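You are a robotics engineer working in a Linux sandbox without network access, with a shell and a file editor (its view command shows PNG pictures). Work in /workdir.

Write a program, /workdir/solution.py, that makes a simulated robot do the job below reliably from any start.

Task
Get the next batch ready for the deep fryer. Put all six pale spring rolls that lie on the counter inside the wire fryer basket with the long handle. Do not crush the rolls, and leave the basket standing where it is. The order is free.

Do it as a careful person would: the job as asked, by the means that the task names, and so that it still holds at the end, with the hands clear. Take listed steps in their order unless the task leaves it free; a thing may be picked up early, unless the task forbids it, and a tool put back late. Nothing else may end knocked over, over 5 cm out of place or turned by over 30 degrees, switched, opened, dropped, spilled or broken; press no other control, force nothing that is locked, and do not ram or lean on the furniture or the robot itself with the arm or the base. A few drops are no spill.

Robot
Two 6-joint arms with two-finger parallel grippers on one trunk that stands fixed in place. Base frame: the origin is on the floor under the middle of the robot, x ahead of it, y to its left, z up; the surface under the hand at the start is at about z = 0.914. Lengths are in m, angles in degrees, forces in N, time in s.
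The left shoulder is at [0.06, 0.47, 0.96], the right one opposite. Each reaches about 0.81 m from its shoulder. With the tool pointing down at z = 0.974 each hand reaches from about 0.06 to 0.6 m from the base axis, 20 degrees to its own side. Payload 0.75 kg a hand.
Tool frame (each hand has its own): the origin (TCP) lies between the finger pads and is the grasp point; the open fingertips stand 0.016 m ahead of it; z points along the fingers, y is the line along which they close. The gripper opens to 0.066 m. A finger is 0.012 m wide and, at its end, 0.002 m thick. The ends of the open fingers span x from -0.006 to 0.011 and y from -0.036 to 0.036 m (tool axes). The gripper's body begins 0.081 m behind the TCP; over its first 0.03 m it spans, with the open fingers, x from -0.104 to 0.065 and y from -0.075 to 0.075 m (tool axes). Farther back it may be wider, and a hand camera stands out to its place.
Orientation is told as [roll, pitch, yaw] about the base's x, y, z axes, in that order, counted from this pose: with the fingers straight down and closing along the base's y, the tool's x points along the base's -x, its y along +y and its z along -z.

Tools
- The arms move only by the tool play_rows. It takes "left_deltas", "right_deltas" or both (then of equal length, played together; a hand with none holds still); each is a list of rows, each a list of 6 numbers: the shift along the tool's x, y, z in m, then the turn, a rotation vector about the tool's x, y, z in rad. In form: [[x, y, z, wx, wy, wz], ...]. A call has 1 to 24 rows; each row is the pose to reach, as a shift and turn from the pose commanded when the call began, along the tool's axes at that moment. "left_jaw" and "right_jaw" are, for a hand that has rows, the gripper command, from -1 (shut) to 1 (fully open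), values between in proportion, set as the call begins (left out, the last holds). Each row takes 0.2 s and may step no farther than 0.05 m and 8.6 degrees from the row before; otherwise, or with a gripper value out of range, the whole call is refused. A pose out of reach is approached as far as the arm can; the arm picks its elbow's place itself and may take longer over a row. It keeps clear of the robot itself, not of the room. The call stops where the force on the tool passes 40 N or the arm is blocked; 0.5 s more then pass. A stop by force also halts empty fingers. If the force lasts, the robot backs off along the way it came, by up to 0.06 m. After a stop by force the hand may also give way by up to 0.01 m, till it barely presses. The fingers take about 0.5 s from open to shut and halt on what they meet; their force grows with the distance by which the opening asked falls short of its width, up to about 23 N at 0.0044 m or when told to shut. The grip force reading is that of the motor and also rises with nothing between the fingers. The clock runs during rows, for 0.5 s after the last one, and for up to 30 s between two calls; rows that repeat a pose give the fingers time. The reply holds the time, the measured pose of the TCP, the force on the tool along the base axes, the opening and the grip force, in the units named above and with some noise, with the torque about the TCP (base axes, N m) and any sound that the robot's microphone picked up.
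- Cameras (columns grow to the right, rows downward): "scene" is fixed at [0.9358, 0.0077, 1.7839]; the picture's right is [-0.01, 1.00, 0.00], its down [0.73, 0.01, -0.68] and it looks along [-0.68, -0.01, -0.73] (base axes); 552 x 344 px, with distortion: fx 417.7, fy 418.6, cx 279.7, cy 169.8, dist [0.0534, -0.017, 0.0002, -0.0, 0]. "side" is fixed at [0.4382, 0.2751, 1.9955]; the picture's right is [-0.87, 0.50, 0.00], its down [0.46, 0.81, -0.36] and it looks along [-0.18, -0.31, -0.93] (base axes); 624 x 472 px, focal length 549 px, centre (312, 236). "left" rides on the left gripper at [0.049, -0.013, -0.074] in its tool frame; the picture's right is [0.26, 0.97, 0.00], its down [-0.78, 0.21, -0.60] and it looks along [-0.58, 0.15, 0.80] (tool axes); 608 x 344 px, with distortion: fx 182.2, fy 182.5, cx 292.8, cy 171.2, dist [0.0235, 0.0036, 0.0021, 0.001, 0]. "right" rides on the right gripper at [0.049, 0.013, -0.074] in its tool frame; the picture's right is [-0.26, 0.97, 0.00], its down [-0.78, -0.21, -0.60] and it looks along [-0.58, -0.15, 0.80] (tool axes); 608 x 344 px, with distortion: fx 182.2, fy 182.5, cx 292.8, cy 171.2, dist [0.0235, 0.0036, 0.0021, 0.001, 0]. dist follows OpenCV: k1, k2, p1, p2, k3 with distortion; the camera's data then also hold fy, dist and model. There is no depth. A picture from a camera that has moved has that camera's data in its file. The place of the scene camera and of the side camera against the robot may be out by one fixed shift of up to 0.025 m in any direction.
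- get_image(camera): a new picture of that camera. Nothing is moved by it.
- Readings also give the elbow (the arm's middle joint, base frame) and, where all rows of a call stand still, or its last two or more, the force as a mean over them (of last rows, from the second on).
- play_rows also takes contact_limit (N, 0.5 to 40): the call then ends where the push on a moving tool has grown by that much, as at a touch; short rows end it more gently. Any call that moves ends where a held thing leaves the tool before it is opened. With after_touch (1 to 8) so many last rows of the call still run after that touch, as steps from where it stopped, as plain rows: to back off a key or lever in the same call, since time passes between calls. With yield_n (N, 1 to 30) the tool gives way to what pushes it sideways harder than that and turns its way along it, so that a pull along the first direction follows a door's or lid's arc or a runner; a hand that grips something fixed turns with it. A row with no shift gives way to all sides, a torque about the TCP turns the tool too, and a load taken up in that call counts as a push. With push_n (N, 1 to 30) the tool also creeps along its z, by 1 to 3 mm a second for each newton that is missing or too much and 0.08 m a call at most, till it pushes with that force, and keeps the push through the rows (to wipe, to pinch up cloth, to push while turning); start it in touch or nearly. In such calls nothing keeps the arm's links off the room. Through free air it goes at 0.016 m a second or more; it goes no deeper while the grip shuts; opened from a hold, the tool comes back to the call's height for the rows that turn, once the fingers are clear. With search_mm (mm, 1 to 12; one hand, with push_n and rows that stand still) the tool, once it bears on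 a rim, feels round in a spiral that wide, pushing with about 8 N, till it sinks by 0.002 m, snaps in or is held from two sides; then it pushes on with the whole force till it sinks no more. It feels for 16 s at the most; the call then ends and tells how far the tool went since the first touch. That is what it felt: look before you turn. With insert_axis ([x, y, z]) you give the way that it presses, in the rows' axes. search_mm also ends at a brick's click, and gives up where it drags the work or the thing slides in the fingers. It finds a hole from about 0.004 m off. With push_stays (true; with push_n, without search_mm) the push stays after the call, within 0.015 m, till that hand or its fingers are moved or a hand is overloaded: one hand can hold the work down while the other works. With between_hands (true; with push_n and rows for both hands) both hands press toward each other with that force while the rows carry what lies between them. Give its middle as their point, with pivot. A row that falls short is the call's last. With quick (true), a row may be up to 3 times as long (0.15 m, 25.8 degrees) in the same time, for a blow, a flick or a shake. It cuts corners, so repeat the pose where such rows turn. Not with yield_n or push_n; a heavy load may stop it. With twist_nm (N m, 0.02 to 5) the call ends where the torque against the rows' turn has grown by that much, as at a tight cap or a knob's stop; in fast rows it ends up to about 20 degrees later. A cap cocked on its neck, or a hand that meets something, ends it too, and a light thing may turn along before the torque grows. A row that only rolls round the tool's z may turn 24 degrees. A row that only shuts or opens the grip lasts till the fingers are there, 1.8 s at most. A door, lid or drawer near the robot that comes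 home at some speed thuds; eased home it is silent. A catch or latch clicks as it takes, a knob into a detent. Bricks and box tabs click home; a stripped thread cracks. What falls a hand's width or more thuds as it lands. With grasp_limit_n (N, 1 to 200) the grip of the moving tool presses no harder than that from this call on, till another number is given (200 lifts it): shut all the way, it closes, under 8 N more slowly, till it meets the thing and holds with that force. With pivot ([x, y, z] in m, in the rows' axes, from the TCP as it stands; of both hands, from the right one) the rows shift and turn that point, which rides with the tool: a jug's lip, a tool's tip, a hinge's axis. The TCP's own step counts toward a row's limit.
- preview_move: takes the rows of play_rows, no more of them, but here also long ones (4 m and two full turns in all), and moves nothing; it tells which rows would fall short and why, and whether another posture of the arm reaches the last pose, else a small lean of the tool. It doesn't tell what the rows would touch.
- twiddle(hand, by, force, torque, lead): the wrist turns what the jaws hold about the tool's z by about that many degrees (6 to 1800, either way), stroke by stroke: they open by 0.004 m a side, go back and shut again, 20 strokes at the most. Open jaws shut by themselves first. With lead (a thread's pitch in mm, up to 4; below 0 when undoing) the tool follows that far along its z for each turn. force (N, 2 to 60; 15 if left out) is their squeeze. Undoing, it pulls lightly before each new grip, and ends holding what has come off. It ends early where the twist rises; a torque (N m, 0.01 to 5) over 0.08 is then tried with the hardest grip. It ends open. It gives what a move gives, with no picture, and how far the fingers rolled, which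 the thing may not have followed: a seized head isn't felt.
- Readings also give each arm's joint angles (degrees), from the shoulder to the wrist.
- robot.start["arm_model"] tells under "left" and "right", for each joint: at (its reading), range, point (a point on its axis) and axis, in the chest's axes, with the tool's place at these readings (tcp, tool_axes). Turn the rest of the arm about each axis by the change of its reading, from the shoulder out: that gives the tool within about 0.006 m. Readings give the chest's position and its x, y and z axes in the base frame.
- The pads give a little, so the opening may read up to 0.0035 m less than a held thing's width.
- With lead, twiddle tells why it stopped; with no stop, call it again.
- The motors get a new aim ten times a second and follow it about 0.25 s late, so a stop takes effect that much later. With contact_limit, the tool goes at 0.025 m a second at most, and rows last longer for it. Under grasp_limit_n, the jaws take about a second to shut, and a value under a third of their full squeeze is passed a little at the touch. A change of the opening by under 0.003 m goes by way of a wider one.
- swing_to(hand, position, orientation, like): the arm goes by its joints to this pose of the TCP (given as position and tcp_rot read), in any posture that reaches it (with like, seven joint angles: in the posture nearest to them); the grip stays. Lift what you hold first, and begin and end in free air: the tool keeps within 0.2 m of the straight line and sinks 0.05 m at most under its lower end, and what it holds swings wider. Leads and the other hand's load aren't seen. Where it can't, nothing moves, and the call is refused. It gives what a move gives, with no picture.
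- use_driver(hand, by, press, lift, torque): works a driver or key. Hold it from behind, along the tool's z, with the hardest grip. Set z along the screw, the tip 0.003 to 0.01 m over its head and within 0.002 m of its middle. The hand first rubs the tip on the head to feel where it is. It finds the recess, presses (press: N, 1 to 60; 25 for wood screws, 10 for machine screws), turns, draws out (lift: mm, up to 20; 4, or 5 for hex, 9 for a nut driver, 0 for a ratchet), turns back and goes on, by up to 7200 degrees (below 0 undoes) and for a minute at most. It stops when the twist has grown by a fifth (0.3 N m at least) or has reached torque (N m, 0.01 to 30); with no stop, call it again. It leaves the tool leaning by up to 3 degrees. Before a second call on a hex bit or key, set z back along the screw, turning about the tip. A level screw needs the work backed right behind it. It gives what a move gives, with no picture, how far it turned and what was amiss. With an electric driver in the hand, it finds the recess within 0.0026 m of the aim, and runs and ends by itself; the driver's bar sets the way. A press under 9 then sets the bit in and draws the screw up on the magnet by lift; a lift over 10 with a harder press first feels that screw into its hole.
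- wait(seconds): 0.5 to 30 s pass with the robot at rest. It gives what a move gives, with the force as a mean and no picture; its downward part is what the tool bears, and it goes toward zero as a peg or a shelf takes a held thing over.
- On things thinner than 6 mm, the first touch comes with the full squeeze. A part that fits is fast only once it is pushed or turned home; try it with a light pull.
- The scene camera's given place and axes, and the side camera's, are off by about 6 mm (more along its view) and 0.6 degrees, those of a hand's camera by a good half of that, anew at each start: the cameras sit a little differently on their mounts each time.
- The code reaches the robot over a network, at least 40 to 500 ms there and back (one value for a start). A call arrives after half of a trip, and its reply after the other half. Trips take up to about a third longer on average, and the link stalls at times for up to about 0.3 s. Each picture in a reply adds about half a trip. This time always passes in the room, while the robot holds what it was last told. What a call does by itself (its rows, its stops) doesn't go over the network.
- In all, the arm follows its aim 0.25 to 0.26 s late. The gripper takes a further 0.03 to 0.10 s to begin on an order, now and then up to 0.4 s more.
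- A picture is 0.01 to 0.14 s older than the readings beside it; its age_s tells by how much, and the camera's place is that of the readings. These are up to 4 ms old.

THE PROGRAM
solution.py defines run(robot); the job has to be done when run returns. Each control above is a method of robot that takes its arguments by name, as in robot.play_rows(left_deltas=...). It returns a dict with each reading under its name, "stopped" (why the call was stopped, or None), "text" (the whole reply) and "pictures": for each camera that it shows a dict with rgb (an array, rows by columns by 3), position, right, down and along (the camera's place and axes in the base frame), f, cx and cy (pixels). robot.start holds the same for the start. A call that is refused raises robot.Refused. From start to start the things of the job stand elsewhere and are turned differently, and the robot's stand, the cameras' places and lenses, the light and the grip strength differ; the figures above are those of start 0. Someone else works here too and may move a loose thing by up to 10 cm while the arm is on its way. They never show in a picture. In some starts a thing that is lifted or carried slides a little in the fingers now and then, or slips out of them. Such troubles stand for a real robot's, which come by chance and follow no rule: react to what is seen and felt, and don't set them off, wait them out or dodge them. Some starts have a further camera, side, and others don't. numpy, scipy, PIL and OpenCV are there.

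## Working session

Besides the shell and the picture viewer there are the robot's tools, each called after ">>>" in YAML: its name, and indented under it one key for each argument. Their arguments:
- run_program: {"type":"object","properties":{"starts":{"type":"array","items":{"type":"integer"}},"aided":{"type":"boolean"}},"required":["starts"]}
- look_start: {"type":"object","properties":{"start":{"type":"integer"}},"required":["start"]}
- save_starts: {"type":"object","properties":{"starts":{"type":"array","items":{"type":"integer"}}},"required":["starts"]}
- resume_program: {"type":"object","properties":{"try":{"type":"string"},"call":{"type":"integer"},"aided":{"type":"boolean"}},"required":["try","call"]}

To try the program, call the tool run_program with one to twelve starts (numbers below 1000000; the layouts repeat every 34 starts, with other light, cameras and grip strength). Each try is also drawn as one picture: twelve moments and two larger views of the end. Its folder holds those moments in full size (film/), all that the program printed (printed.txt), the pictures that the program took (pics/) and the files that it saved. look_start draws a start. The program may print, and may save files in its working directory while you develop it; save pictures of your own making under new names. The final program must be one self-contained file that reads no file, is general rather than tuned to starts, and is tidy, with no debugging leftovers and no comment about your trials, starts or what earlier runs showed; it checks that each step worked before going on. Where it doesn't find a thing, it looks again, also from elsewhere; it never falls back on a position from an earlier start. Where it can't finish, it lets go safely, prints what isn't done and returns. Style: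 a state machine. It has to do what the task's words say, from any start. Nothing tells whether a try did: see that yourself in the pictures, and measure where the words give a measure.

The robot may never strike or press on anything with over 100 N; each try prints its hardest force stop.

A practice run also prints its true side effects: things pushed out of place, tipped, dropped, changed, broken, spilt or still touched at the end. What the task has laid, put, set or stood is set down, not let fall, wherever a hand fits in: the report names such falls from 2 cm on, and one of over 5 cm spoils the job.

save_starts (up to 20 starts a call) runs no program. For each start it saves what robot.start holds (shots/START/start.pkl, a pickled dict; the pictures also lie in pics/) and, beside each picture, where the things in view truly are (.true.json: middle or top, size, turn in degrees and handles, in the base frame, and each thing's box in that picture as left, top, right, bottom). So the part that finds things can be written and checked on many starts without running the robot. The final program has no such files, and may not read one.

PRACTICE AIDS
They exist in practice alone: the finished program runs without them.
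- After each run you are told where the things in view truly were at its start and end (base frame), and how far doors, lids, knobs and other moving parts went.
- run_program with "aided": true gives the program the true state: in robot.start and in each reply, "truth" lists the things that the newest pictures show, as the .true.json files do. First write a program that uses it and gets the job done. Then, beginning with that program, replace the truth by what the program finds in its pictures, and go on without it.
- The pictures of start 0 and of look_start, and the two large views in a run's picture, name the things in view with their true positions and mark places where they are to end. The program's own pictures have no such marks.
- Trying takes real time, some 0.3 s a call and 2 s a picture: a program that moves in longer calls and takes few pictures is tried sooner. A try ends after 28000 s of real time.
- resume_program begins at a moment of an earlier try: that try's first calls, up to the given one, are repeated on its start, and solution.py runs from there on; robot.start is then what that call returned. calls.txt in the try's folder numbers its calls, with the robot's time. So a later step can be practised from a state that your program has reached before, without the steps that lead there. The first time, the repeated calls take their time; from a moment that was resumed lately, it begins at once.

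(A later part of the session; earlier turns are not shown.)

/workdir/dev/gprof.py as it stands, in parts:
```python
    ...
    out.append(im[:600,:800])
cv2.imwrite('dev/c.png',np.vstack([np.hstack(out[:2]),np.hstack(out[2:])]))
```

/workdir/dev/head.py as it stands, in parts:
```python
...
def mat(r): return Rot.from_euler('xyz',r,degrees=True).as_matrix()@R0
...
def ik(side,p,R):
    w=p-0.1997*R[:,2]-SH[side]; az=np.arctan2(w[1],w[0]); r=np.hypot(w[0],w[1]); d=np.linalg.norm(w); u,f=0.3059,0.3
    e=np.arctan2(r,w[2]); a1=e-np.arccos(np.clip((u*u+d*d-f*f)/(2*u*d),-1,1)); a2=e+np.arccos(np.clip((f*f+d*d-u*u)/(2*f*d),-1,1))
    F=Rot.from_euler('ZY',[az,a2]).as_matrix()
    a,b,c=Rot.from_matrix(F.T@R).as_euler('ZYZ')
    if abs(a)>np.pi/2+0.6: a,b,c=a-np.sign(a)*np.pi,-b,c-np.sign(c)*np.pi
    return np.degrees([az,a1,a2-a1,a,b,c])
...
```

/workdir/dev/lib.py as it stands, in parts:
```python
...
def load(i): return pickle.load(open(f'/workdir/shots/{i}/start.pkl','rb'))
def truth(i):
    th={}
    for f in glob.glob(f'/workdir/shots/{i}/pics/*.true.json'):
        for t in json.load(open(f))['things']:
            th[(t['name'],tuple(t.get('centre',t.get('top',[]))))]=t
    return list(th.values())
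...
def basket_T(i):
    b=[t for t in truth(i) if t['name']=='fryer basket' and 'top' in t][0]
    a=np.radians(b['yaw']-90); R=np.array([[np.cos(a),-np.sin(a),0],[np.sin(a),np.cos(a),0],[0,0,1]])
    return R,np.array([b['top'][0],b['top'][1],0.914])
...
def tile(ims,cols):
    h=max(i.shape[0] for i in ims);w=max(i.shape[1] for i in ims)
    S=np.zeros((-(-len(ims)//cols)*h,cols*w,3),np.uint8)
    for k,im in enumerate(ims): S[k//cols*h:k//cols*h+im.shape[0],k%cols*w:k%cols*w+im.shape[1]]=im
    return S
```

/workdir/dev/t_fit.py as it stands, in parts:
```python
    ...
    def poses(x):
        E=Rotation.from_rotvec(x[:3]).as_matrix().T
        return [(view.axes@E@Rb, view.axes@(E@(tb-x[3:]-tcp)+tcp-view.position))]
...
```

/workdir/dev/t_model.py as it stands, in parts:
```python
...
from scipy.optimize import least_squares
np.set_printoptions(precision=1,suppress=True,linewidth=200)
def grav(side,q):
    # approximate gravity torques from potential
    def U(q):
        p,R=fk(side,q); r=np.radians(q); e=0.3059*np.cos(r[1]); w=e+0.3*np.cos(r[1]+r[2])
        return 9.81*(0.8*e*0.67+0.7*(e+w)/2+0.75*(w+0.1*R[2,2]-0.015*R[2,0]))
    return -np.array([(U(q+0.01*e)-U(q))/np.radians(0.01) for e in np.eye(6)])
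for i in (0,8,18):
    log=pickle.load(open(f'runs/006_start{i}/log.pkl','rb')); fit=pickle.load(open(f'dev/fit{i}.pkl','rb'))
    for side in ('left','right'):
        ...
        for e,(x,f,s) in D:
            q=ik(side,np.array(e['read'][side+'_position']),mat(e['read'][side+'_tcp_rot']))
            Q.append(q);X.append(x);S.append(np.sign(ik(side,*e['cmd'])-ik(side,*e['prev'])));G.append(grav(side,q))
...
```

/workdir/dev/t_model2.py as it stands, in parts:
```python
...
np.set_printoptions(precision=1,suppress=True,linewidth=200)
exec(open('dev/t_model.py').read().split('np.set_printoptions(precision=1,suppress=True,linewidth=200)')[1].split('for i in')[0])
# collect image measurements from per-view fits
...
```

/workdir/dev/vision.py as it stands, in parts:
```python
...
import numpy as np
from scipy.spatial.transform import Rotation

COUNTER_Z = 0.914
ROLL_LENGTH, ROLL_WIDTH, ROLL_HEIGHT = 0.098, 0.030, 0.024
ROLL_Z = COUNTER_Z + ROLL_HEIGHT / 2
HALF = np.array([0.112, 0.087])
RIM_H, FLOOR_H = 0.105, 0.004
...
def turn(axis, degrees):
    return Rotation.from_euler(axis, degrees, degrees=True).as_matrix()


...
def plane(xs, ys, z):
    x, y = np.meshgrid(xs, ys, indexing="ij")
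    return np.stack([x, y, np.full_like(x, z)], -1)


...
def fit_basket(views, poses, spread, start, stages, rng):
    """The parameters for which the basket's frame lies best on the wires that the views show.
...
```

```bash
cd /workdir
cat > dev/t_fric.py <<'E'
import sys; sys.path.insert(0,'dev')
from lib import *
from head import *
np.set_printoptions(precision=2,suppress=True,linewidth=200)
exec(open('dev/t_model.py').read().split('np.set_printoptions(precision=1,suppress=True,linewidth=200)')[1].split('for i in')[0])
W,H=560,330; ims=[np.full((H,W,3),255,np.uint8) for k in range(6)]
for i in (0,8,18):
    log=pickle.load(open(f'runs/006_start{i}/log.pkl','rb'))
    for e in log:
        side=e['side']; qc=ik(side,*e['cmd']); q=ik(side,np.array(e['read'][side+'_position']),mat(e['read'][side+'_tcp_rot']))
        dq=qc-ik(side,*e['prev']); er=q-qc; g=grav(side,q)
        for j in range(6):
            col={0:(255,0,0),8:(0,160,0),18:(0,0,255)}[i]
            x=np.sign(dq[j])*np.sqrt(abs(dq[j])/(60 if j<3 else 200))
            cv2.circle(ims[j],(int(W/2+x*W/2),int(H/2-er[j]*60)),3,col,-1 if side=='left' else 1)
for j,im in enumerate(ims):
    for k in range(-2,3): cv2.line(im,(0,H//2-60*k),(W,H//2-60*k),(0,0,0) if k==0 else (200,200,200))
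    cv2.line(im,(W//2,0),(W//2,H),(0,0,0)); cv2.putText(im,'joint %d'%j,(5,15),0,.5,(0,0,0)); cv2.rectangle(im,(0,0),(W-1,H-1),(0,0,0))
cv2.imwrite('dev/c.png',tile(ims,3))
E
python3 dev/t_fric.py
```

```text
(no output)
```

View /workdir/dev/c.png

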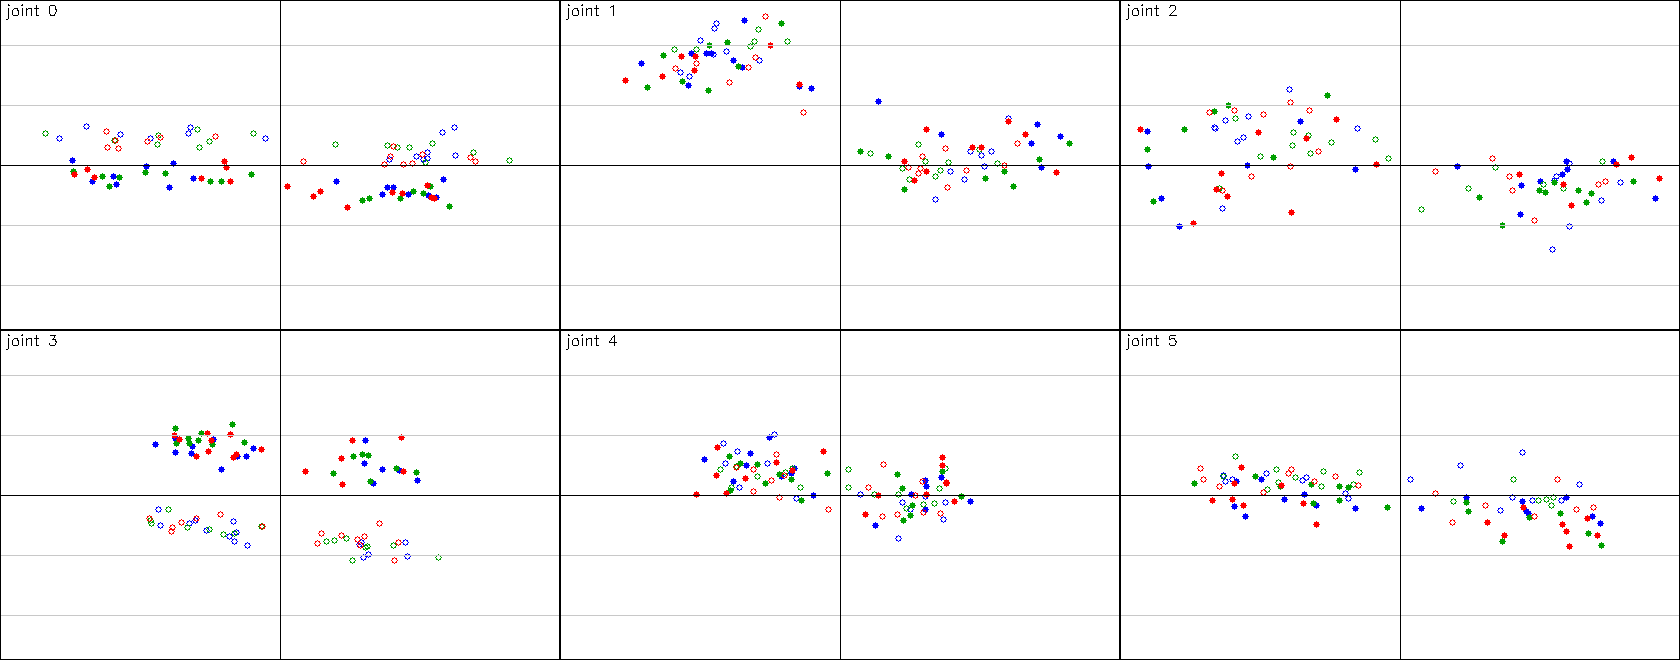

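```bash
cd /workdir
cat > dev/plan.py <<'E'
from vision import *

UPPER_ARM, FOREARM, HAND = 0.3059, 0.300, 0.1997
SHOULDER = {"left": np.array([0.06, 0.47, 0.96]), "right": np.array([0.06, -0.47, 0.96])}
MAX_REACH = 0.595
PINCH = np.array([0.002, 0.0, 0.007])
UP = np.array([0.0, 0.0, 1.0])


def box_points(low, high, step=0.014):
    """Points on the edges of a box and on the middle lines of its faces."""
    axes = [np.linspace(a, b, 2 * int(np.ceil((b - a) / step / 2)) + 1) for a, b in zip(low, high)]
    grid = np.stack(np.meshgrid(*axes, indexing="ij"), -1).reshape(-1, 3)
    return grid[(np.isclose(grid, low) | np.isclose(grid, high)).sum(1) >= 2]


def hand_points(side, opening):
    """Points that outline the gripper, in the tool frame."""
    parts = []
    for sign in (-1, 1):
        for z, half_x, thick in ((0.016, 0.006, 0.003), (0.002, 0.011, 0.009), (-0.012, 0.016, 0.015),
                                 (-0.026, 0.021, 0.021), (-0.04, 0.026, 0.027), (-0.055, 0.03, 0.028)):
            parts.append([[0.002 + k * half_x, sign * (opening / 2 + thick), z] for k in (-1, 1)])
    parts.append([[x, y, z] for x in (-0.028, 0.028) for y in np.linspace(-0.075, 0.075, 9) for z in (-0.072, -0.095)])
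    parts.append([[0, y, -0.072] for y in np.linspace(-0.075, 0.075, 5)] + [[0, y, -0.095] for y in (-0.075, 0.075)])
    lens = -0.013 if side == "left" else 0.013
    parts.append([[0.053 + x, lens + y, -0.08 + z] for x, y, z in 0.012 * np.vstack([np.eye(3), -np.eye(3)])])
    parts.append([[x, y, z] for x, z in ((-0.1, -0.093), (-0.08, -0.102), (-0.06, -0.11), (-0.109, -0.114)) for y in (-0.023, 0, 0.023)])
    parts.append([[x, y, z] for x in (-0.03, 0, 0.028) for y in (-0.028, 0, 0.028) for z in (-0.11, -0.13, -0.15, -0.175, -0.2) if x or y])
    return np.vstack(parts).astype(np.float32)


def basket_gap(points):
    """Distance of points, in the basket's frame, from its walls and handle."""
    x, y, z = points[..., 0], np.abs(points[..., 1]), points[..., 2]
    du, dv = np.abs(x) - np.float32(HALF[0]), y - np.float32(HALF[1])
    flat = np.hypot(np.maximum(du, 0), np.maximum(dv, 0)) - np.minimum(np.maximum(du, dv), 0)
    wall = np.hypot(flat, np.maximum(z - RIM_H, 0)) - 0.003
    handle = np.sqrt(np.maximum(np.abs(x - 0.217) - 0.103, 0) ** 2 + np.maximum(y - 0.027, 0) ** 2
                     + np.maximum(z - 0.162, 0) ** 2 + np.maximum(0.06 - z, 0) ** 2)
    return np.minimum(wall, handle)


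def tool_frames(heading, slope, twist, pitch):
    """Tool axes for a roll that points along heading, dips by slope and is held at twist and pitch (degrees)."""
    angles = np.stack(np.broadcast_arrays(heading, slope, twist), -1)
    roll = Rotation.from_euler("ZYX", angles, degrees=True).as_matrix()
    lean = Rotation.from_euler("y", -np.reshape(pitch + 0 * angles[..., 0], (-1, 1)), degrees=True).as_matrix()
    return roll @ lean * [-1, 1, -1], roll[..., 0]


def joints_of(side, position, frame):
    """Joint angles (degrees) for tool poses, and how far the wrist is from the shoulder."""
    wrist = position - HAND * frame[..., 2] - SHOULDER[side]
    reach = np.linalg.norm(wrist, axis=-1)
    swing = np.arctan2(wrist[..., 1], wrist[..., 0])
    lean = np.arccos(wrist[..., 2] / reach)
    upper = lean - np.arccos(np.clip((UPPER_ARM**2 + reach**2 - FOREARM**2) / (2 * UPPER_ARM * reach), -1, 1))
    fore = lean + np.arccos(np.clip((FOREARM**2 + reach**2 - UPPER_ARM**2) / (2 * FOREARM * reach), -1, 1))
    rest = np.swapaxes(Rotation.from_euler("ZY", np.stack([swing, fore], -1)).as_matrix(), -1, -2) @ frame
    angles = [swing, upper, fore - upper, np.arctan2(rest[..., 1, 2], rest[..., 0, 2]),
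              np.arccos(np.clip(rest[..., 2, 2], -1, 1)), np.arctan2(rest[..., 2, 1], -rest[..., 2, 0])]
    return np.degrees(np.stack(angles, -1)), reach
E
cat > dev/t_feas.py <<'E'
import sys,time; sys.path.insert(0,'dev')
from lib import *
from plan import *
rng=np.random.default_rng(0)
def feas(side,Rb,tb,N=400000,margin=0.010):
    u=rng.uniform(-.095,.095,N); v=rng.uniform(-.07,.07,N); hd=rng.uniform(-180,180,N); slope=rng.uniform(-20,20,N); tw=rng.uniform(-50,50,N)
    pitch=rng.uniform(-40,45,N); s=rng.uniform(-.028,.028,N); drop=rng.uniform(0,0.045,N)
    R,e=tool_frames(hd,slope,tw,pitch)
    c=np.stack([u,v,0.016+drop],-1)
    ends=np.abs(c[:,:2])+np.abs(e[:,:2])*0.045+0.016+0.006
    ok=(ends<HALF).all(1)&(drop>0.05*np.abs(e[:,2])-0.002)
    p=c-s[:,None]*e-R@PINCH
    q,reach=joints_of(side,p@Rb.T+tb,Rb@R)
    ok&=(reach<MAX_REACH)&(np.abs(q[:,5])<165)
    k=np.flatnonzero(ok); H=hand_points(side,0.042); g=np.zeros(len(k))
    for a in range(0,len(k),5000):
        kk=k[a:a+5000]; P=(H@R[kk].transpose(0,2,1).astype(np.float32))+p[kk,None].astype(np.float32)
        g[a:a+5000]=np.minimum(basket_gap(P).min(1),P[...,2].min(1)-0.004+margin)
    k=k[g>margin]
    return np.c_[u,v,hd,slope,tw,pitch,s,drop][k]
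ims=[]
for i in (0,18,19,16,33,25,4,15):
    Rb,tb=basket_T(i)
    for side in ('left','right'):
        F=feas(side,Rb,tb); im=np.full((260,210,3),255,np.uint8); k=1000
        cv2.rectangle(im,(105-87,140-112),(105+87,140+112),(0,0,0))
        for lo,hi,col in ((0.03,0.045,(200,200,255)),(0.018,0.03,(0,160,255)),(0.01,0.018,(0,200,0)),(0,0.01,(200,0,0))):
            for f in F[(F[:,7]>=lo)&(F[:,7]<hi)][:60]:
                d=np.array([np.sin(np.radians(f[2])),np.cos(np.radians(f[2]))])*45; c=np.array([105-f[1]*k,140-f[0]*k])
                cv2.line(im,tuple((c-d).astype(int)),tuple((c+d).astype(int)),col,1)
        D=np.linalg.norm((tb-SHOULDER[side])[:2])
        cv2.putText(im,'%d %s D%.3f min%.0f'%(i,side[0],D,F[:,7].min()*1000 if len(F) else 99),(5,15),0,.5,(0,0,0)); ims.append(im)
        G=F[np.argsort(F[:,7])[:30]]
        if len(G): print(i,side,'%.3f'%D,len(F),'median of best: slope,|twist|,pitch,s,drop',np.round(np.median(np.c_[G[:,3],np.abs(G[:,4]),G[:,5],G[:,6:]*1000],0)))
cv2.imwrite('dev/c.png',tile(ims,8))
E
python3 dev/t_feas.py
```

```text
0 left 0.595 1161 median of best: slope,|twist|,pitch,s,drop [ -2.  10.  16. -15.   8.]
0 right 0.588 1212 median of best: slope,|twist|,pitch,s,drop [ -2.  13.  17. -12.   8.]
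18 left 0.637 218 median of best: slope,|twist|,pitch,s,drop [ -5.  28.  11. -13.  18.]
18 right 0.637 212 median of best: slope,|twist|,pitch,s,drop [ -2.  31.  26. -15.  18.]
19 left 0.672 34 median of best: slope,|twist|,pitch,s,drop [ -9.  32.  32. -14.  32.]
19 right 0.672 28 median of best: slope,|twist|,pitch,s,drop [ -5.  37.  31. -16.  36.]
16 left 0.675 20 median of best: slope,|twist|,pitch,s,drop [ -8.  33.  32. -19.  31.]
16 right 0.601 929 median of best: slope,|twist|,pitch,s,drop [ -1.  17.  13. -10.  10.]
33 left 0.567 2219 median of best: slope,|twist|,pitch,s,drop [-1. 12.  6. -9.  7.]
25 right 0.566 2228 median of best: slope,|twist|,pitch,s,drop [-4. 12.  5. -9.  7.]
4 left 0.663 38 median of best: slope,|twist|,pitch,s,drop [ -7.  31.  31. -17.  26.]
4 right 0.659 102 median of best: slope,|twist|,pitch,s,drop [ -5.  33.  26. -10.  21.]
15 left 0.690 4 median of best: slope,|twist|,pitch,s,drop [-17.  30.  29. -17.  31.]
15 right 0.627 387 median of best: slope,|twist|,pitch,s,drop [ 1. 30. 24. -7. 14.]
```

View /workdir/dev/c.png

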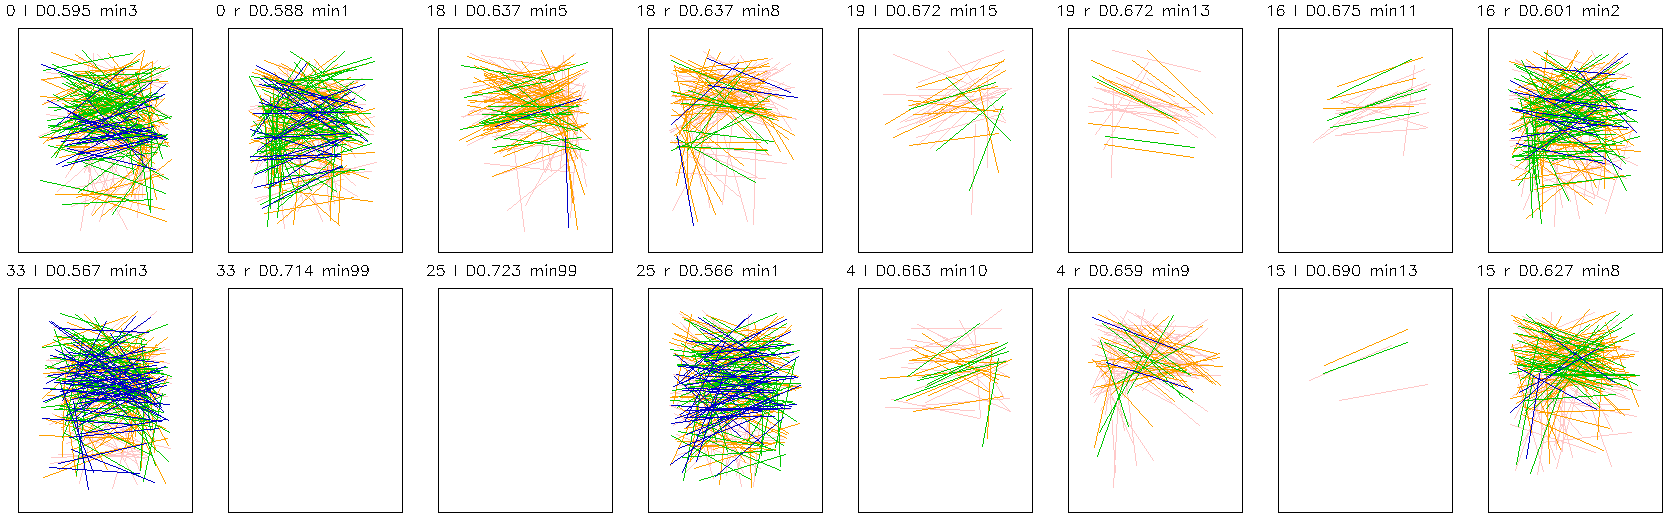

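```bash
cd /workdir; cat > dev/plan.py <<'E'
from vision import *

UPPER_ARM, FOREARM, HAND = 0.3059, 0.300, 0.1997
SHOULDER = {"left": np.array([0.06, 0.47, 0.96]), "right": np.array([0.06, -0.47, 0.96])}
MAX_REACH = 0.592
PINCH = np.array([0.002, 0.0, 0.007])
UP = np.array([0.0, 0.0, 1.0])
FULL_OPENING, RELEASE_OPENING = 0.066, 0.042
STAND_OFF = 0.075
REST_H = FLOOR_H + ROLL_HEIGHT / 2
SPINE = np.linspace(-0.04, 0.04, 9)


def joints_of(side, position, frame):
    """Joint angles (degrees) for tool poses, and how far the wrist is from the shoulder."""
    wrist = position - HAND * frame[..., 2] - SHOULDER[side]
    reach = np.linalg.norm(wrist, axis=-1)
    swing = np.arctan2(wrist[..., 1], wrist[..., 0])
    lean = np.arccos(wrist[..., 2] / reach)
    upper = lean - np.arccos(np.clip((UPPER_ARM**2 + reach**2 - FOREARM**2) / (2 * UPPER_ARM * reach), -1, 1))
    fore = lean + np.arccos(np.clip((FOREARM**2 + reach**2 - UPPER_ARM**2) / (2 * FOREARM * reach), -1, 1))
    rest = np.swapaxes(Rotation.from_euler("ZY", np.stack([swing, fore], -1)).as_matrix(), -1, -2) @ frame
    angles = [swing, upper, fore - upper, np.arctan2(rest[..., 1, 2], rest[..., 0, 2]),
              np.arccos(np.clip(rest[..., 2, 2], -1, 1)), np.arctan2(rest[..., 2, 1], -rest[..., 2, 0])]
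    return np.degrees(np.stack(angles, -1)), reach


def pose_of(side, joints):
    """Tool position and axes for joint angles."""
    q = np.radians(joints)
    upper = Rotation.from_euler("ZY", q[..., :2]).as_matrix()
    fore = Rotation.from_euler("ZY", np.stack([q[..., 0], q[..., 1] + q[..., 2]], -1)).as_matrix()
    frame = fore @ Rotation.from_euler("ZYZ", q[..., 3:]).as_matrix()
    return SHOULDER[side] + UPPER_ARM * upper[..., 2] + FOREARM * fore[..., 2] + HAND * frame[..., 2], frame


def over(value, limit):
    return np.maximum(value - limit, 0)


class Kinematics:
    """Turns an arm's joint readings into the pose that its tool truly has, and back."""

    # Joint zeros (degrees), shift at the rest pose (m), shift (m) and turn (rad) of the hand camera.
    SPREAD = np.array([0.9] * 3 + [2.5] * 3 + [0.003] * 3 + [0.003] * 3 + [0.006] * 3)

    def __init__(self, side, rest, errors=np.zeros(15)):
        self.side, self.rest, self.errors = side, rest, errors
        self.shift = errors[6:9] + pose_of(side, rest)[0] - pose_of(side, rest + errors[:6])[0]

    def pose(self, joints):
        position, frame = pose_of(self.side, joints + self.errors[:6])
        return position + self.shift, frame

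    def joints(self, position, frame):
        joints, reach = joints_of(self.side, position - self.shift, frame)
        return joints - self.errors[:6], reach

    def strain(self, position, frame):
        """Zero for poses that the arm takes with ease, and growing beyond them."""
        q, reach = self.joints(position, frame)
        angles = (over(np.abs(q[..., 3]), 75) + over(q[..., 4], 118) + over(-q[..., 4], -22)
                  + over(np.abs(q[..., 5]), 155) + over(q[..., 1], 76))
        return over(reach, MAX_REACH) + over(-reach, -0.25) + 0.001 * angles


def hand_points(side, opening):
    """Points that outline the gripper, in the tool frame; the first four are the fingertips' corners."""
    fingers = [[0.002 + k * half_x, sign * (opening / 2 + thick), z]
               for z, half_x, thick in ((0.016, 0.006, 0.003), (0.002, 0.011, 0.009), (-0.012, 0.016, 0.015),
                                        (-0.026, 0.021, 0.021), (-0.04, 0.026, 0.027), (-0.055, 0.03, 0.028))
               for sign in (-1, 1) for k in (-1, 1)]
    rail = [[x, y, z] for x in (-0.028, 0.028) for y in np.linspace(-0.075, 0.075, 9) for z in (-0.072, -0.095)]
    rail += [[0, y, z] for y in (-0.075, 0.075) for z in (-0.072, -0.095)]
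    lens = [0.053, -0.013 if side == "left" else 0.013, -0.08] + 0.012 * np.vstack([np.eye(3), -np.eye(3)])
    block = [[x, y, z] for x, z in ((-0.1, -0.093), (-0.08, -0.102), (-0.06, -0.11), (-0.109, -0.114))
             for y in (-0.023, 0.023)]
    wrist = [[x, y, z] for x in (-0.03, 0.028) for y in (-0.028, 0.028) for z in (-0.112, -0.13, -0.15, -0.175, -0.2)]
    return np.vstack([fingers, rail, lens, block, wrist])


def carry(points, position, frame):
    """Tool-frame points in the base frame, for one or many poses."""
    return points @ np.swapaxes(frame, -1, -2) + position[..., None, :]


def grip_frame(heading, slope, twist, pitch):
    """Tool axes, and the roll's direction, for a roll that points along heading and dips by slope.

    The tool is turned about the roll by twist and leans along it by pitch (all in degrees).
    """
    heading, slope, twist, pitch = np.broadcast_arrays(heading, slope, twist, pitch)
    roll = Rotation.from_euler("ZYX", np.stack([heading, slope, twist], -1), degrees=True).as_matrix()
    lean = Rotation.from_euler("y", -pitch[..., None], degrees=True).as_matrix()
    return roll @ lean * [-1, 1, -1], roll[..., 0]


class Basket:
    """Where the basket stands; its own x axis points to the handle."""

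    def __init__(self, x, y, heading):
        self.origin, self.heading, self.axes = np.array([x, y, COUNTER_Z]), heading, turn("z", heading)

    def local(self, points):
        return (points - self.origin) @ self.axes

    def world(self, points):
        return points @ self.axes.T + self.origin

    def inside(self, points):
        return (np.abs(self.local(points)[..., :2]) < HALF).all(-1)

    def gap(self, points):
        """How far points are from its walls and its handle."""
        x, y, z = np.moveaxis(self.local(points).astype(np.float32), -1, 0)
        y = np.abs(y)
        du, dv = np.abs(x) - float(HALF[0]), y - float(HALF[1])
        flat = over(du, 0) ** 2 + over(dv, 0) ** 2 + np.minimum(np.maximum(du, dv), 0) ** 2
        wall = np.sqrt(flat + over(z, RIM_H) ** 2) - 0.003
        handle = over(np.abs(x - 0.217), 0.103) ** 2 + over(y, 0.027) ** 2 + over(np.abs(z - 0.125), 0.037) ** 2
        hooks = over(np.abs(x - 0.128), 0.014) ** 2 + over(y, 0.056) ** 2 + over(np.abs(z - 0.07), 0.02) ** 2
        return np.minimum(wall, np.sqrt(np.minimum(handle, hooks)))


class Roll:
    """A roll's middle and the direction that it lies along."""

    def __init__(self, centre, heading, score=1.0):
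        self.centre, self.heading, self.score = np.array(centre, float), float(heading), score
        self.along = np.array([np.cos(np.radians(heading)), np.sin(np.radians(heading)), 0.0])

    def distance(self, points):
        """Level distance of points from its axis."""
        offset = points[..., :2] - self.centre[:2]
        along = np.clip(offset @ self.along[:2], -0.036, 0.036)
        return np.linalg.norm(offset - along[..., None] * self.along[:2], axis=-1)

    def top(self, points):
        """Height of its upper side at these places, or zero beside it."""
        share = 1 - (self.distance(points) / (ROLL_WIDTH / 2)) ** 2
        return np.where(share > 0, self.centre[2] + ROLL_HEIGHT / 2 * np.sqrt(np.abs(share)), 0)


class Pile:
    """What lies in the basket, as maps of its top and of the height at which a further roll would bear on it."""

    STEP = 0.003

    def __init__(self, basket, rolls):
        self.basket = basket
        cells = basket.world(plane(np.arange(-50, 51) * self.STEP, np.arange(-50, 51) * self.STEP, 0))
        self.surface = np.full(cells.shape[:2], COUNTER_Z + FLOOR_H)
        self.bearing = np.full(cells.shape[:2], COUNTER_Z + REST_H)
        for roll in rolls:
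            share = over(1 - (roll.distance(cells) / ROLL_WIDTH) ** 2, 0)
            self.bearing = np.maximum(self.bearing, (share > 0) * (roll.centre[2] + ROLL_HEIGHT * np.sqrt(share)))
            self.surface = np.maximum(self.surface, roll.top(cells))

    def read(self, chart, points):
        index = np.clip(np.round(self.basket.local(points)[..., :2] / self.STEP).astype(int) + 50, 0, 100)
        return chart[index[..., 0], index[..., 1]]

    def rest_height(self, centre, along):
        """The lowest height that a roll let go here may settle at."""
        level = along * [1, 1, 0] / np.linalg.norm(along[..., :2], axis=-1, keepdims=True)
        aside = np.cross(UP, level)[..., None, :] * np.linspace(-0.024, 0.024, 7)[:, None]
        spine = (centre[..., None, :] + aside)[..., None, :] + level[..., None, None, :] * SPINE[:, None]
        heights = self.read(self.bearing, spine)
        walled = (np.abs(self.basket.local(spine[..., 4, :])[..., :2]) > HALF - 0.014).any(-1)
        walled[..., 3] = False
        return ((heights[..., :4].max(-1) + heights[..., 5:].max(-1)) / 2 + walled).min(-1)


def minimise(cost, low, high, rng, seeds=None):
    """Search a box for the lowest cost: many random trials, of which the best are improved."""
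    low, high = np.array(low, float), np.array(high, float)
    trials = rng.uniform(low, high, (5000, len(low)))
    if seeds is not None:
        trials[:len(seeds)] = np.clip(seeds, low, high)
    costs = cost(trials)
    for rounds, keep in ((np.geomspace(0.1, 0.025, 12), 32), (np.geomspace(0.04, 0.003, 30), 6)):
        order = np.argsort(costs)[:keep]
        trials, costs = trials[order], costs[order]
        for size in rounds:
            steps = rng.normal(size=(keep, 640 // keep, len(low))) * rng.uniform(0.2, 1.3, (keep, 640 // keep, 1))
            near = np.clip(trials[:, None] + steps * size * (high - low), low, high)
            near[:, 0] = trials
            values = cost(near.reshape(-1, len(low))).reshape(keep, -1)
            trials, costs = near[np.arange(keep), values.argmin(1)], values.min(1)
    return trials[costs.argmin()], costs.min()


class GraspPlanner:
    """Ways to take one roll from the counter: [end, twist, opening, pitch, offset along the roll]."""

    PITCHES, OFFSETS = np.arange(-35, 51, 5.0), np.arange(-0.028, 0.0281, 0.007)

    def __init__(self, arm, roll, basket, ground):
        self.arm, self.roll, self.basket, self.ground = arm, roll, basket, ground

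    def pose(self, x):
        end, twist, opening, pitch, offset = np.moveaxis(x, -1, 0)
        frame, along = grip_frame(self.roll.heading + 180 * end, 0, twist, pitch)
        position = self.roll.centre - offset[..., None] * along - frame @ PINCH
        return position, frame

    def judge(self, x):
        """Cost of each way, and its clearance from the basket."""
        position, frame = self.pose(x)
        twist, opening, pitch, offset = x[:, 1:].T
        shut, spread = hand_points(self.arm.side, 0), hand_points(self.arm.side, 1)
        points = carry(shut + (spread - shut) * opening[:, None, None], position, frame)
        back = -frame[..., 2]
        dip = over(self.roll.centre[2] - 0.01 - points[:, :4, 2].min(1), 0)
        gap = np.min([self.basket.gap(points + back[:, None] * d).min(1) for d in (0, 0.025, 0.05, STAND_OFF)], 0)
        strain = self.arm.strain(position, frame) + self.arm.strain(position + back * STAND_OFF, frame)
        cost = 20 * strain + 0.5 * over(-gap, -0.014) + 6 * over(-gap, -0.007)
        cost += 3 * over(COUNTER_Z + 0.012 - dip - points[:, 24:, 2].min(1), 0)
        cost += 0.5 * over(self.ground(points[:, :8]) - points[:, :8, 2], 0).max(1)
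        cost += 0.012 * (twist / 20) ** 2 + 0.002 * (pitch / 40) ** 2 + 0.003 * (offset / 0.028) ** 2
        return cost + 0.15 * (FULL_OPENING - opening), gap

    def options(self, pitches, offsets):
        axes = [[0, 1], np.arange(-32, 33, 4.0), [0.044, 0.052, 0.062], pitches, offsets]
        x = np.stack(np.meshgrid(*axes, indexing="ij"), -1).reshape(-1, len(pitches) * len(offsets), 5)
        cost, gap = np.array([self.judge(part) for part in x]).transpose(1, 0, 2)
        best, column = cost.argmin(0), np.arange(x.shape[1])
        return x[best, column], cost[best, column], gap[best, column]

    def cost_of_holds(self):
        """The cost of the best way for any pitch and offset, as a function."""
        table = self.options(self.PITCHES, self.OFFSETS)[1].reshape(len(self.PITCHES), -1)
        return RegularGridInterpolator((self.PITCHES, self.OFFSETS), table, bounds_error=False, fill_value=None)


class SetDownPlanner:
    """Ways to lay a held roll in the basket: [u, v, heading, slope, twist, lift, pitch, offset]."""

    LOW, HIGH = [-0.095, -0.07, -200, -55, -50, 0.003], [0.095, 0.07, 200, 40, 50, 0.04]

    def __init__(self, arm, basket, contents, pinch=PINCH):
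        self.arm, self.basket, self.pile, self.pinch = arm, basket, Pile(basket, contents), pinch
        self.points = hand_points(arm.side, RELEASE_OPENING)

    def pose(self, x):
        u, v, heading, slope, twist, lift, pitch, offset = x.T
        frame, along = grip_frame(heading + self.basket.heading, slope, twist, pitch)
        centre = self.basket.world(np.stack([u, v, 0 * u], -1))
        spine = centre[:, None] + along[:, None] * SPINE[:, None] * 1.15
        centre[:, 2] += (self.pile.read(self.pile.bearing, spine) - spine[..., 2]).max(1) + lift
        return centre - offset[:, None] * along - frame @ self.pinch, frame, centre, along

    def judge(self, x):
        """Cost of each way, its clearance from the basket, how far the roll's middle sinks, the arm's strain."""
        position, frame, centre, along = self.pose(x)
        points = carry(self.points, position, frame)
        gap = self.basket.gap(points).min(1)
        for rise in (0.03, 0.06):
            gap = np.minimum(gap, self.basket.gap(self.raised(points, position, rise)).min(1))
        strain = self.arm.strain(position, frame)
        lying = along @ self.basket.axes
        ends = (np.abs(x[:, :2]) + np.abs(lying[:, :2]) * 0.045 + 0.016 - HALF).max(1)
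        rest = self.pile.rest_height(centre, along)
        fall = centre[:, 2] - rest
        pinched = over(self.pile.read(self.pile.surface, points[:, :8]) + 0.003 - points[:, :8, 2], 0).max(1)
        cost = 20 * strain + 0.8 * over(-gap, -0.018) + 4 * over(-gap, -0.011) + 20 * over(-gap, -0.006)
        cost += 0.6 * over(ends, -0.016) + 5 * over(ends, -0.009) + 3 * pinched
        cost += 0.8 * over(fall, 0.005) + 1.5 * over(fall, 0.013) + 0.4 * x[:, 5] + 0.003 * (x[:, 3] / 20) ** 2
        cost += 0.35 * (rest - COUNTER_Z - REST_H) + 1.5 * over(rest, COUNTER_Z + REST_H + 0.026)
        cost += 0.1 * (0.095 - x[:, 0]) + 0.012 * np.abs(lying[:, 0])
        return cost, gap, fall, strain

    def raised(self, points, position, rise):
        """The points after the arm has risen at the shoulder."""
        out = position - SHOULDER[self.arm.side]
        axis = np.cross(out, UP)
        swing = Rotation.from_rotvec(axis * rise / np.square(axis).sum(-1, keepdims=True)).as_matrix()
        return (points - SHOULDER[self.arm.side]) @ np.swapaxes(swing, -1, -2) + SHOULDER[self.arm.side]

    def search(self, holds_low, holds_high, hold_cost, rng, seeds=None):
        return minimise(lambda x: self.judge(x)[0] + hold_cost(x[:, 6:]),
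                        self.LOW + list(holds_low), self.HIGH + list(holds_high), rng, seeds)
E
sed -i 's/^from scipy.spatial.transform import Rotation/from scipy.interpolate import RegularGridInterpolator\nfrom scipy.spatial.transform import Rotation/' dev/vision.py
cat > dev/t_sim.py <<'E'
import sys,time; sys.path.insert(0,'dev')
from lib import *
from plan import *
np.set_printoptions(precision=0,suppress=True,linewidth=200)
ids=[int(a) for a in sys.argv[2:]] or range(34)
ims=[]
for i in ids:
    rng=np.random.default_rng(0); t0=time.time()
    T=truth(i); b=[t for t in T if t['name']=='fryer basket' and 'top' in t][0]; B=Basket(*b['top'][:2],b['yaw']-90)
    rolls=[Roll([*t['centre'][:2],ROLL_Z],t['yaw']) for t in T if t['name']=='spring roll']
    K={s:Kinematics(s,joints_of(s,np.array([.3,SHOULDER[s][1],1.158]),np.diag([-1.,1,-1]))[0]) for s in SHOULDER}
    D={s:np.linalg.norm((B.origin-SHOULDER[s])[:2]) for s in K}
    sd=lambda r:'left' if r.centre[1]>B.origin[1] else 'right'
    rolls.sort(key=lambda r:(-D[sd(r)],-B.gap(r.centre+SPINE[:,None]*r.along).min()))
    done=[]; line=[]; im=np.full((260,210,3),255,np.uint8); cv2.rectangle(im,(105-87,140-112),(105+87,140+112),(0,0,0))
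    for n,r in enumerate(rolls):
        rest=rolls[n+1:]; s=sd(r)
        G=GraspPlanner(K[s],r,B,lambda P:np.max([0*P[...,0]]+[o.top(P) for o in rest],0))
        S=SetDownPlanner(K[s],B,done)
        x,c=S.search([-35,-.028],[50,.028],G.cost_of_holds(),rng)
        g,gc,gg=[a[0] for a in G.options([x[6]],[x[7]])]
        _,gap,fall,strain=[a[0] for a in S.judge(x[None])]; p,F,ce,al=S.pose(x[None]); ce=ce[0].copy(); ce[2]-=fall
        done.append(Roll(ce,x[2]+B.heading))
        flag=('!' if gg<0.007 or gc>0.05 else '')
        line.append('%s p%d t%d%s|f%d g%d sl%d%s'%(s[0],x[6],abs(g[1]),flag and '!(%d,%d)'%(gg*1e3,gc*1e3),fall*1e3,gap*1e3,x[3],' STRAIN' if strain>0.002 else ''))
        d=np.array([np.sin(np.radians(x[2])),np.cos(np.radians(x[2]))])*35; c=np.array([105-x[1]*1e3,140-x[0]*1e3])
        for col,w in (((0,0,0),30),((255,200,150) if s=='left' else (150,200,255),27)): cv2.line(im,tuple((c-d).astype(int)),tuple((c+d).astype(int)),col,w)
        cv2.putText(im,str(n),tuple(c.astype(int)+[-4,4]),0,.4,(0,0,0))
    cv2.putText(im,str(i),(5,15),0,.5,(0,0,0)); ims.append(im)
    print(i,'%.2f %.2f'%(D['left'],D['right']),'  '.join(line),'%.0fs'%(time.time()-t0),flush=True)
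cv2.imwrite(sys.argv[1],tile(ims,9))
E
export OMP_NUM_THREADS=1; python3 dev/t_sim.py dev/c1.png $(seq 0 16) > dev/o1.txt & python3 dev/t_sim.py dev/c2.png $(seq 17 33) > dev/o2.txt; wait; cat dev/o1.txt dev/o2.txt; python3 -c "
import cv2,numpy as np; cv2.imwrite('dev/c.png',np.vstack([cv2.imread('dev/c1.png'),cv2.imread('dev/c2.png')])[::1,::1])"
```

```text
0 0.59 0.59 l p-5 t0|f5 g17 sl-3  l p-7 t0|f4 g19 sl-2  l p-8 t0|f6 g18 sl0  r p-11 t0|f5 g17 sl-3  r p-8 t0|f5 g28 sl0  r p11 t0|f10 g22 sl0 11s
1 0.64 0.57 l p33 t4|f9 g17 sl1  l p32 t0|f4 g18 sl-2  l p17 t0|f6 g18 sl0  r p8 t0|f4 g18 sl-2  r p2 t0|f6 g28 sl0  r p-4 t24|f10 g19 sl-15 11s
2 0.67 0.60 l p32 t0|f11 g18 sl-3  l p25 t0|f9 g18 sl-1  l p5 t24!(4,42)|f13 g16 sl8  r p-15 t0|f4 g18 sl-2  r p18 t0|f4 g18 sl1  r p-22 t0|f8 g17 sl-27 9s
3 0.62 0.65 r p8 t0|f11 g18 sl-10  r p30 t0|f9 g18 sl2  r p33 t16|f12 g14 sl0  l p26 t0|f6 g18 sl-2  l p-23 t0|f13 g18 sl-1  l p0 t12|f12 g18 sl20 7s
4 0.66 0.66 l p33 t0|f5 g18 sl-2  l p26 t0|f11 g17 sl-8  l p33 t0|f4 g17 sl-5  r p-4 t0|f6 g14 sl-30  r p30 t0|f14 g18 sl-9  r p-9 t0|f12 g11 sl-34 7s
5 0.62 0.66 r p37 t0|f8 g18 sl0  r p40 t0|f12 g18 sl-1  r p34 t0|f3 g17 sl-1  l p23 t0|f12 g17 sl3  l p-18 t0|f5 g17 sl-31  l p-9 t0|f9 g17 sl-25 7s
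6 0.62 0.66 r p17 t0|f10 g18 sl-8  r p31 t0|f9 g18 sl0  r p36 t0|f5 g18 sl0  l p-6 t0|f8 g18 sl0  l p-20 t0|f14 g23 sl0  l p7 t0|f5 g18 sl26 7s
7 0.57 0.64 r p23 t0|f9 g17 sl-8  r p0 t20|f10 g14 sl9  r p27 t16|f6 g17 sl-4  l p8 t0|f4 g21 sl1  l p-11 t0|f5 g28 sl-1  l p-12 t0|f15 g18 sl-6 6s
8 0.57 0.64 r p23 t0|f9 g17 sl-8  r p25 t0|f6 g17 sl-4  r p17 t20|f8 g18 sl-1  l p3 t0|f4 g18 sl-2  l p-2 t0|f6 g22 sl0  l p-10 t0|f13 g20 sl-11 7s
9 0.62 0.63 r p21 t0|f6 g17 sl-4  r p26 t4|f12 g18 sl3  r p22 t8|f5 g16 sl0  l p-9 t0|f6 g18 sl0  l p-15 t0|f13 g27 sl0  l p-15 t0|f13 g26 sl0 7s
10 0.59 0.62 r p13 t0|f10 g18 sl-5  r p25 t0|f5 g18 sl0  r p25 t16|f8 g18 sl0  l p-21 t0|f10 g18 sl-9  l p12 t0|f3 g18 sl0  l p10 t0|f5 g18 sl3 7s
11 0.60 0.61 r p17 t0|f5 g17 sl-2  r p-10 t0|f5 g16 sl0  r p7 t0|f10 g12 sl-8  l p-7 t0|f5 g18 sl0  l p0 t0|f5 g19 sl0  l p-7 t12|f9 g18 sl-20 7s
12 0.60 0.60 r p12 t0|f6 g18 sl-4  l p10 t0|f4 g19 sl-2  r p19 t0|f6 g18 sl0  l p15 t4|f12 g18 sl-14  l p16 t0|f12 g15 sl0  r p8 t20|f6 g12 sl0 7s
13 0.63 0.66 r p19 t0|f9 g18 sl-7  r p36 t0|f9 g18 sl1  r p37 t0|f6 g17 sl0  l p25 t0|f13 g22 sl2  l p4 t0|f9 g18 sl23  l p0 t16|f11 g18 sl18 7s
14 0.57 0.57 r p-4 t0|f5 g18 sl-2  l p-2 t0|f4 g21 sl-1  r p0 t0|f6 g21 sl0  r p18 t0|f9 g18 sl5  l p-3 t4|f6 g19 sl0  l p-10 t0|f12 g18 sl-10 7s
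15 0.69 0.63 l p41 t0|f12 g15 sl0  l p31 t0|f11 g16 sl1  l p42 t0|f12 g18 sl-3  r p9 t0|f9 g18 sl28  r p10 t0|f7 g12 sl-5  r p11 t0|f9 g16 sl24 7s
16 0.67 0.60 l p32 t0|f11 g18 sl-3  l p29 t0|f9 g17 sl1  l p9 t28|f12 g16 sl8  r p-14 t0|f4 g18 sl-2  r p16 t0|f4 g18 sl-2  r p10 t20|f13 g19 sl0 8s
17 0.57 0.64 r p23 t0|f9 g17 sl-8  r p18 t0|f7 g18 sl-5  r p29 t16|f5 g18 sl-3  l p11 t0|f4 g18 sl2  l p-19 t0|f6 g21 sl0  l p21 t12|f12 g18 sl12 8s
18 0.64 0.64 r p11 t0|f10 g18 sl-9  r p26 t0|f5 g18 sl-2  l p13 t0|f6 g19 sl0  l p30 t4|f12 g18 sl-1  r p-23 t0|f12 g18 sl-2  l p15 t0|f8 g15 sl32 10s
19 0.67 0.67 r p24 t0|f12 g18 sl-4  l p38 t0|f9 g18 sl-2  l p-5 t0|f13 g18 sl6  l p0 t4|f6 g14 sl31  r p50 t0|f18 g11 sl30  r p39 t8|f13 g16 sl-1 9s
20 0.57 0.57 r p0 t0|f6 g17 sl-4  r p4 t0|f4 g18 sl2  l p5 t16|f5 g18 sl0  l p24 t0|f11 g18 sl17  l p5 t0|f8 g21 sl0  r p-25 t0|f16 g17 sl-16 7s
21 0.57 0.65 r p26 t0|f9 g17 sl-4  r p-10 t0|f8 g15 sl2  r p15 t12|f9 g18 sl-4  l p10 t0|f6 g18 sl0  l p-2 t0|f5 g29 sl0  l p10 t0|f10 g22 sl0 7s
22 0.54 0.56 r p0 t0|f4 g18 sl-2  r p6 t0|f4 g19 sl1  r p0 t0|f5 g24 sl0  l p-5 t0|f6 g18 sl-3  l p1 t0|f5 g23 sl0  l p-17 t0|f12 g18 sl-14 7s
23 0.63 0.65 r p10 t0|f10 g18 sl-9  r p-8 t4|f11 g17 sl0  r p26 t32|f8 g17 sl-6  l p19 t0|f7 g17 sl-1  l p26 t0|f13 g23 sl0  l p22 t0|f5 g18 sl29 7s
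24 0.61 0.57 l p-11 t0|f6 g16 sl-4  l p-7 t0|f5 g14 sl2  l p25 t0|f5 g19 sl-4  r p10 t0|f8 g18 sl0  r p15 t0|f6 g18 sl0  r p17 t0|f14 g18 sl10 6s
25 0.72 0.57 l p32 t24|f12 g2 sl-8  l p25 t0|f35 g10 sl-28  l p5 t12|f11 g3 sl38  r p13 t0|f7 g18 sl-1  r p4 t0|f3 g20 sl2  r p-20 t0|f13 g18 sl-23 6s
26 0.62 0.60 l p-10 t0|f6 g17 sl-3  l p22 t0|f12 g14 sl-3  l p-8 t0|f7 g18 sl2  r p16 t0|f5 g18 sl0  r p7 t0|f6 g18 sl0  r p24 t24|f12 g17 sl7 6s
27 0.62 0.54 l p23 t0|f4 g18 sl-2  l p12 t0|f11 g15 sl-11  l p0 t0|f5 g20 sl0  r p1 t0|f3 g18 sl0  r p-5 t0|f5 g21 sl0  r p-11 t0|f8 g16 sl-6 7s
28 0.64 0.64 r p11 t0|f10 g18 sl-9  r p26 t0|f5 g18 sl-2  l p13 t0|f6 g19 sl0  l p27 t0|f12 g19 sl-4  r p11 t8|f10 g12 sl-8  l p15 t16|f12 g18 sl-13 7s
29 0.60 0.58 l p-5 t0|f6 g18 sl-3  l p-10 t0|f4 g18 sl-1  l p4 t0|f5 g18 sl0  r p15 t0|f8 g18 sl0  r p-5 t0|f6 g21 sl0  r p4 t8|f11 g21 sl-14 9s
30 0.61 0.64 r p19 t0|f9 g18 sl-7  r p28 t0|f5 g18 sl-3  r p17 t16|f8 g19 sl0  l p23 t0|f6 g23 sl-2  l p15 t12|f11 g16 sl0  l p3 t0|f10 g18 sl14 8s
31 0.68 0.66 l p31 t0|f9 g18 sl-5  l p37 t0|f10 g18 sl0  l p20 t0|f16 g11 sl-9  r p9 t0|f11 g18 sl-8  r p-24 t0|f12 g18 sl0  r p11 t0|f9 g16 sl30 9s
32 0.64 0.67 r p32 t0|f12 g17 sl-3  r p40 t0|f11 g18 sl0  r p36 t0|f4 g18 sl0  l p-11 t0|f5 g18 sl0  l p9 t0|f16 g17 sl8  l p-10 t0|f12 g19 sl0 8s
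33 0.57 0.71 r p33 t0|f32 g11 sl-13  r p40 t0|f17 g11 sl-7  r p-35 t0|f35 g12 sl3  l p23 t0|f8 g18 sl7  l p28 t4|f4 g18 sl24  l p1 t4|f11 g15 sl-10 7s
```

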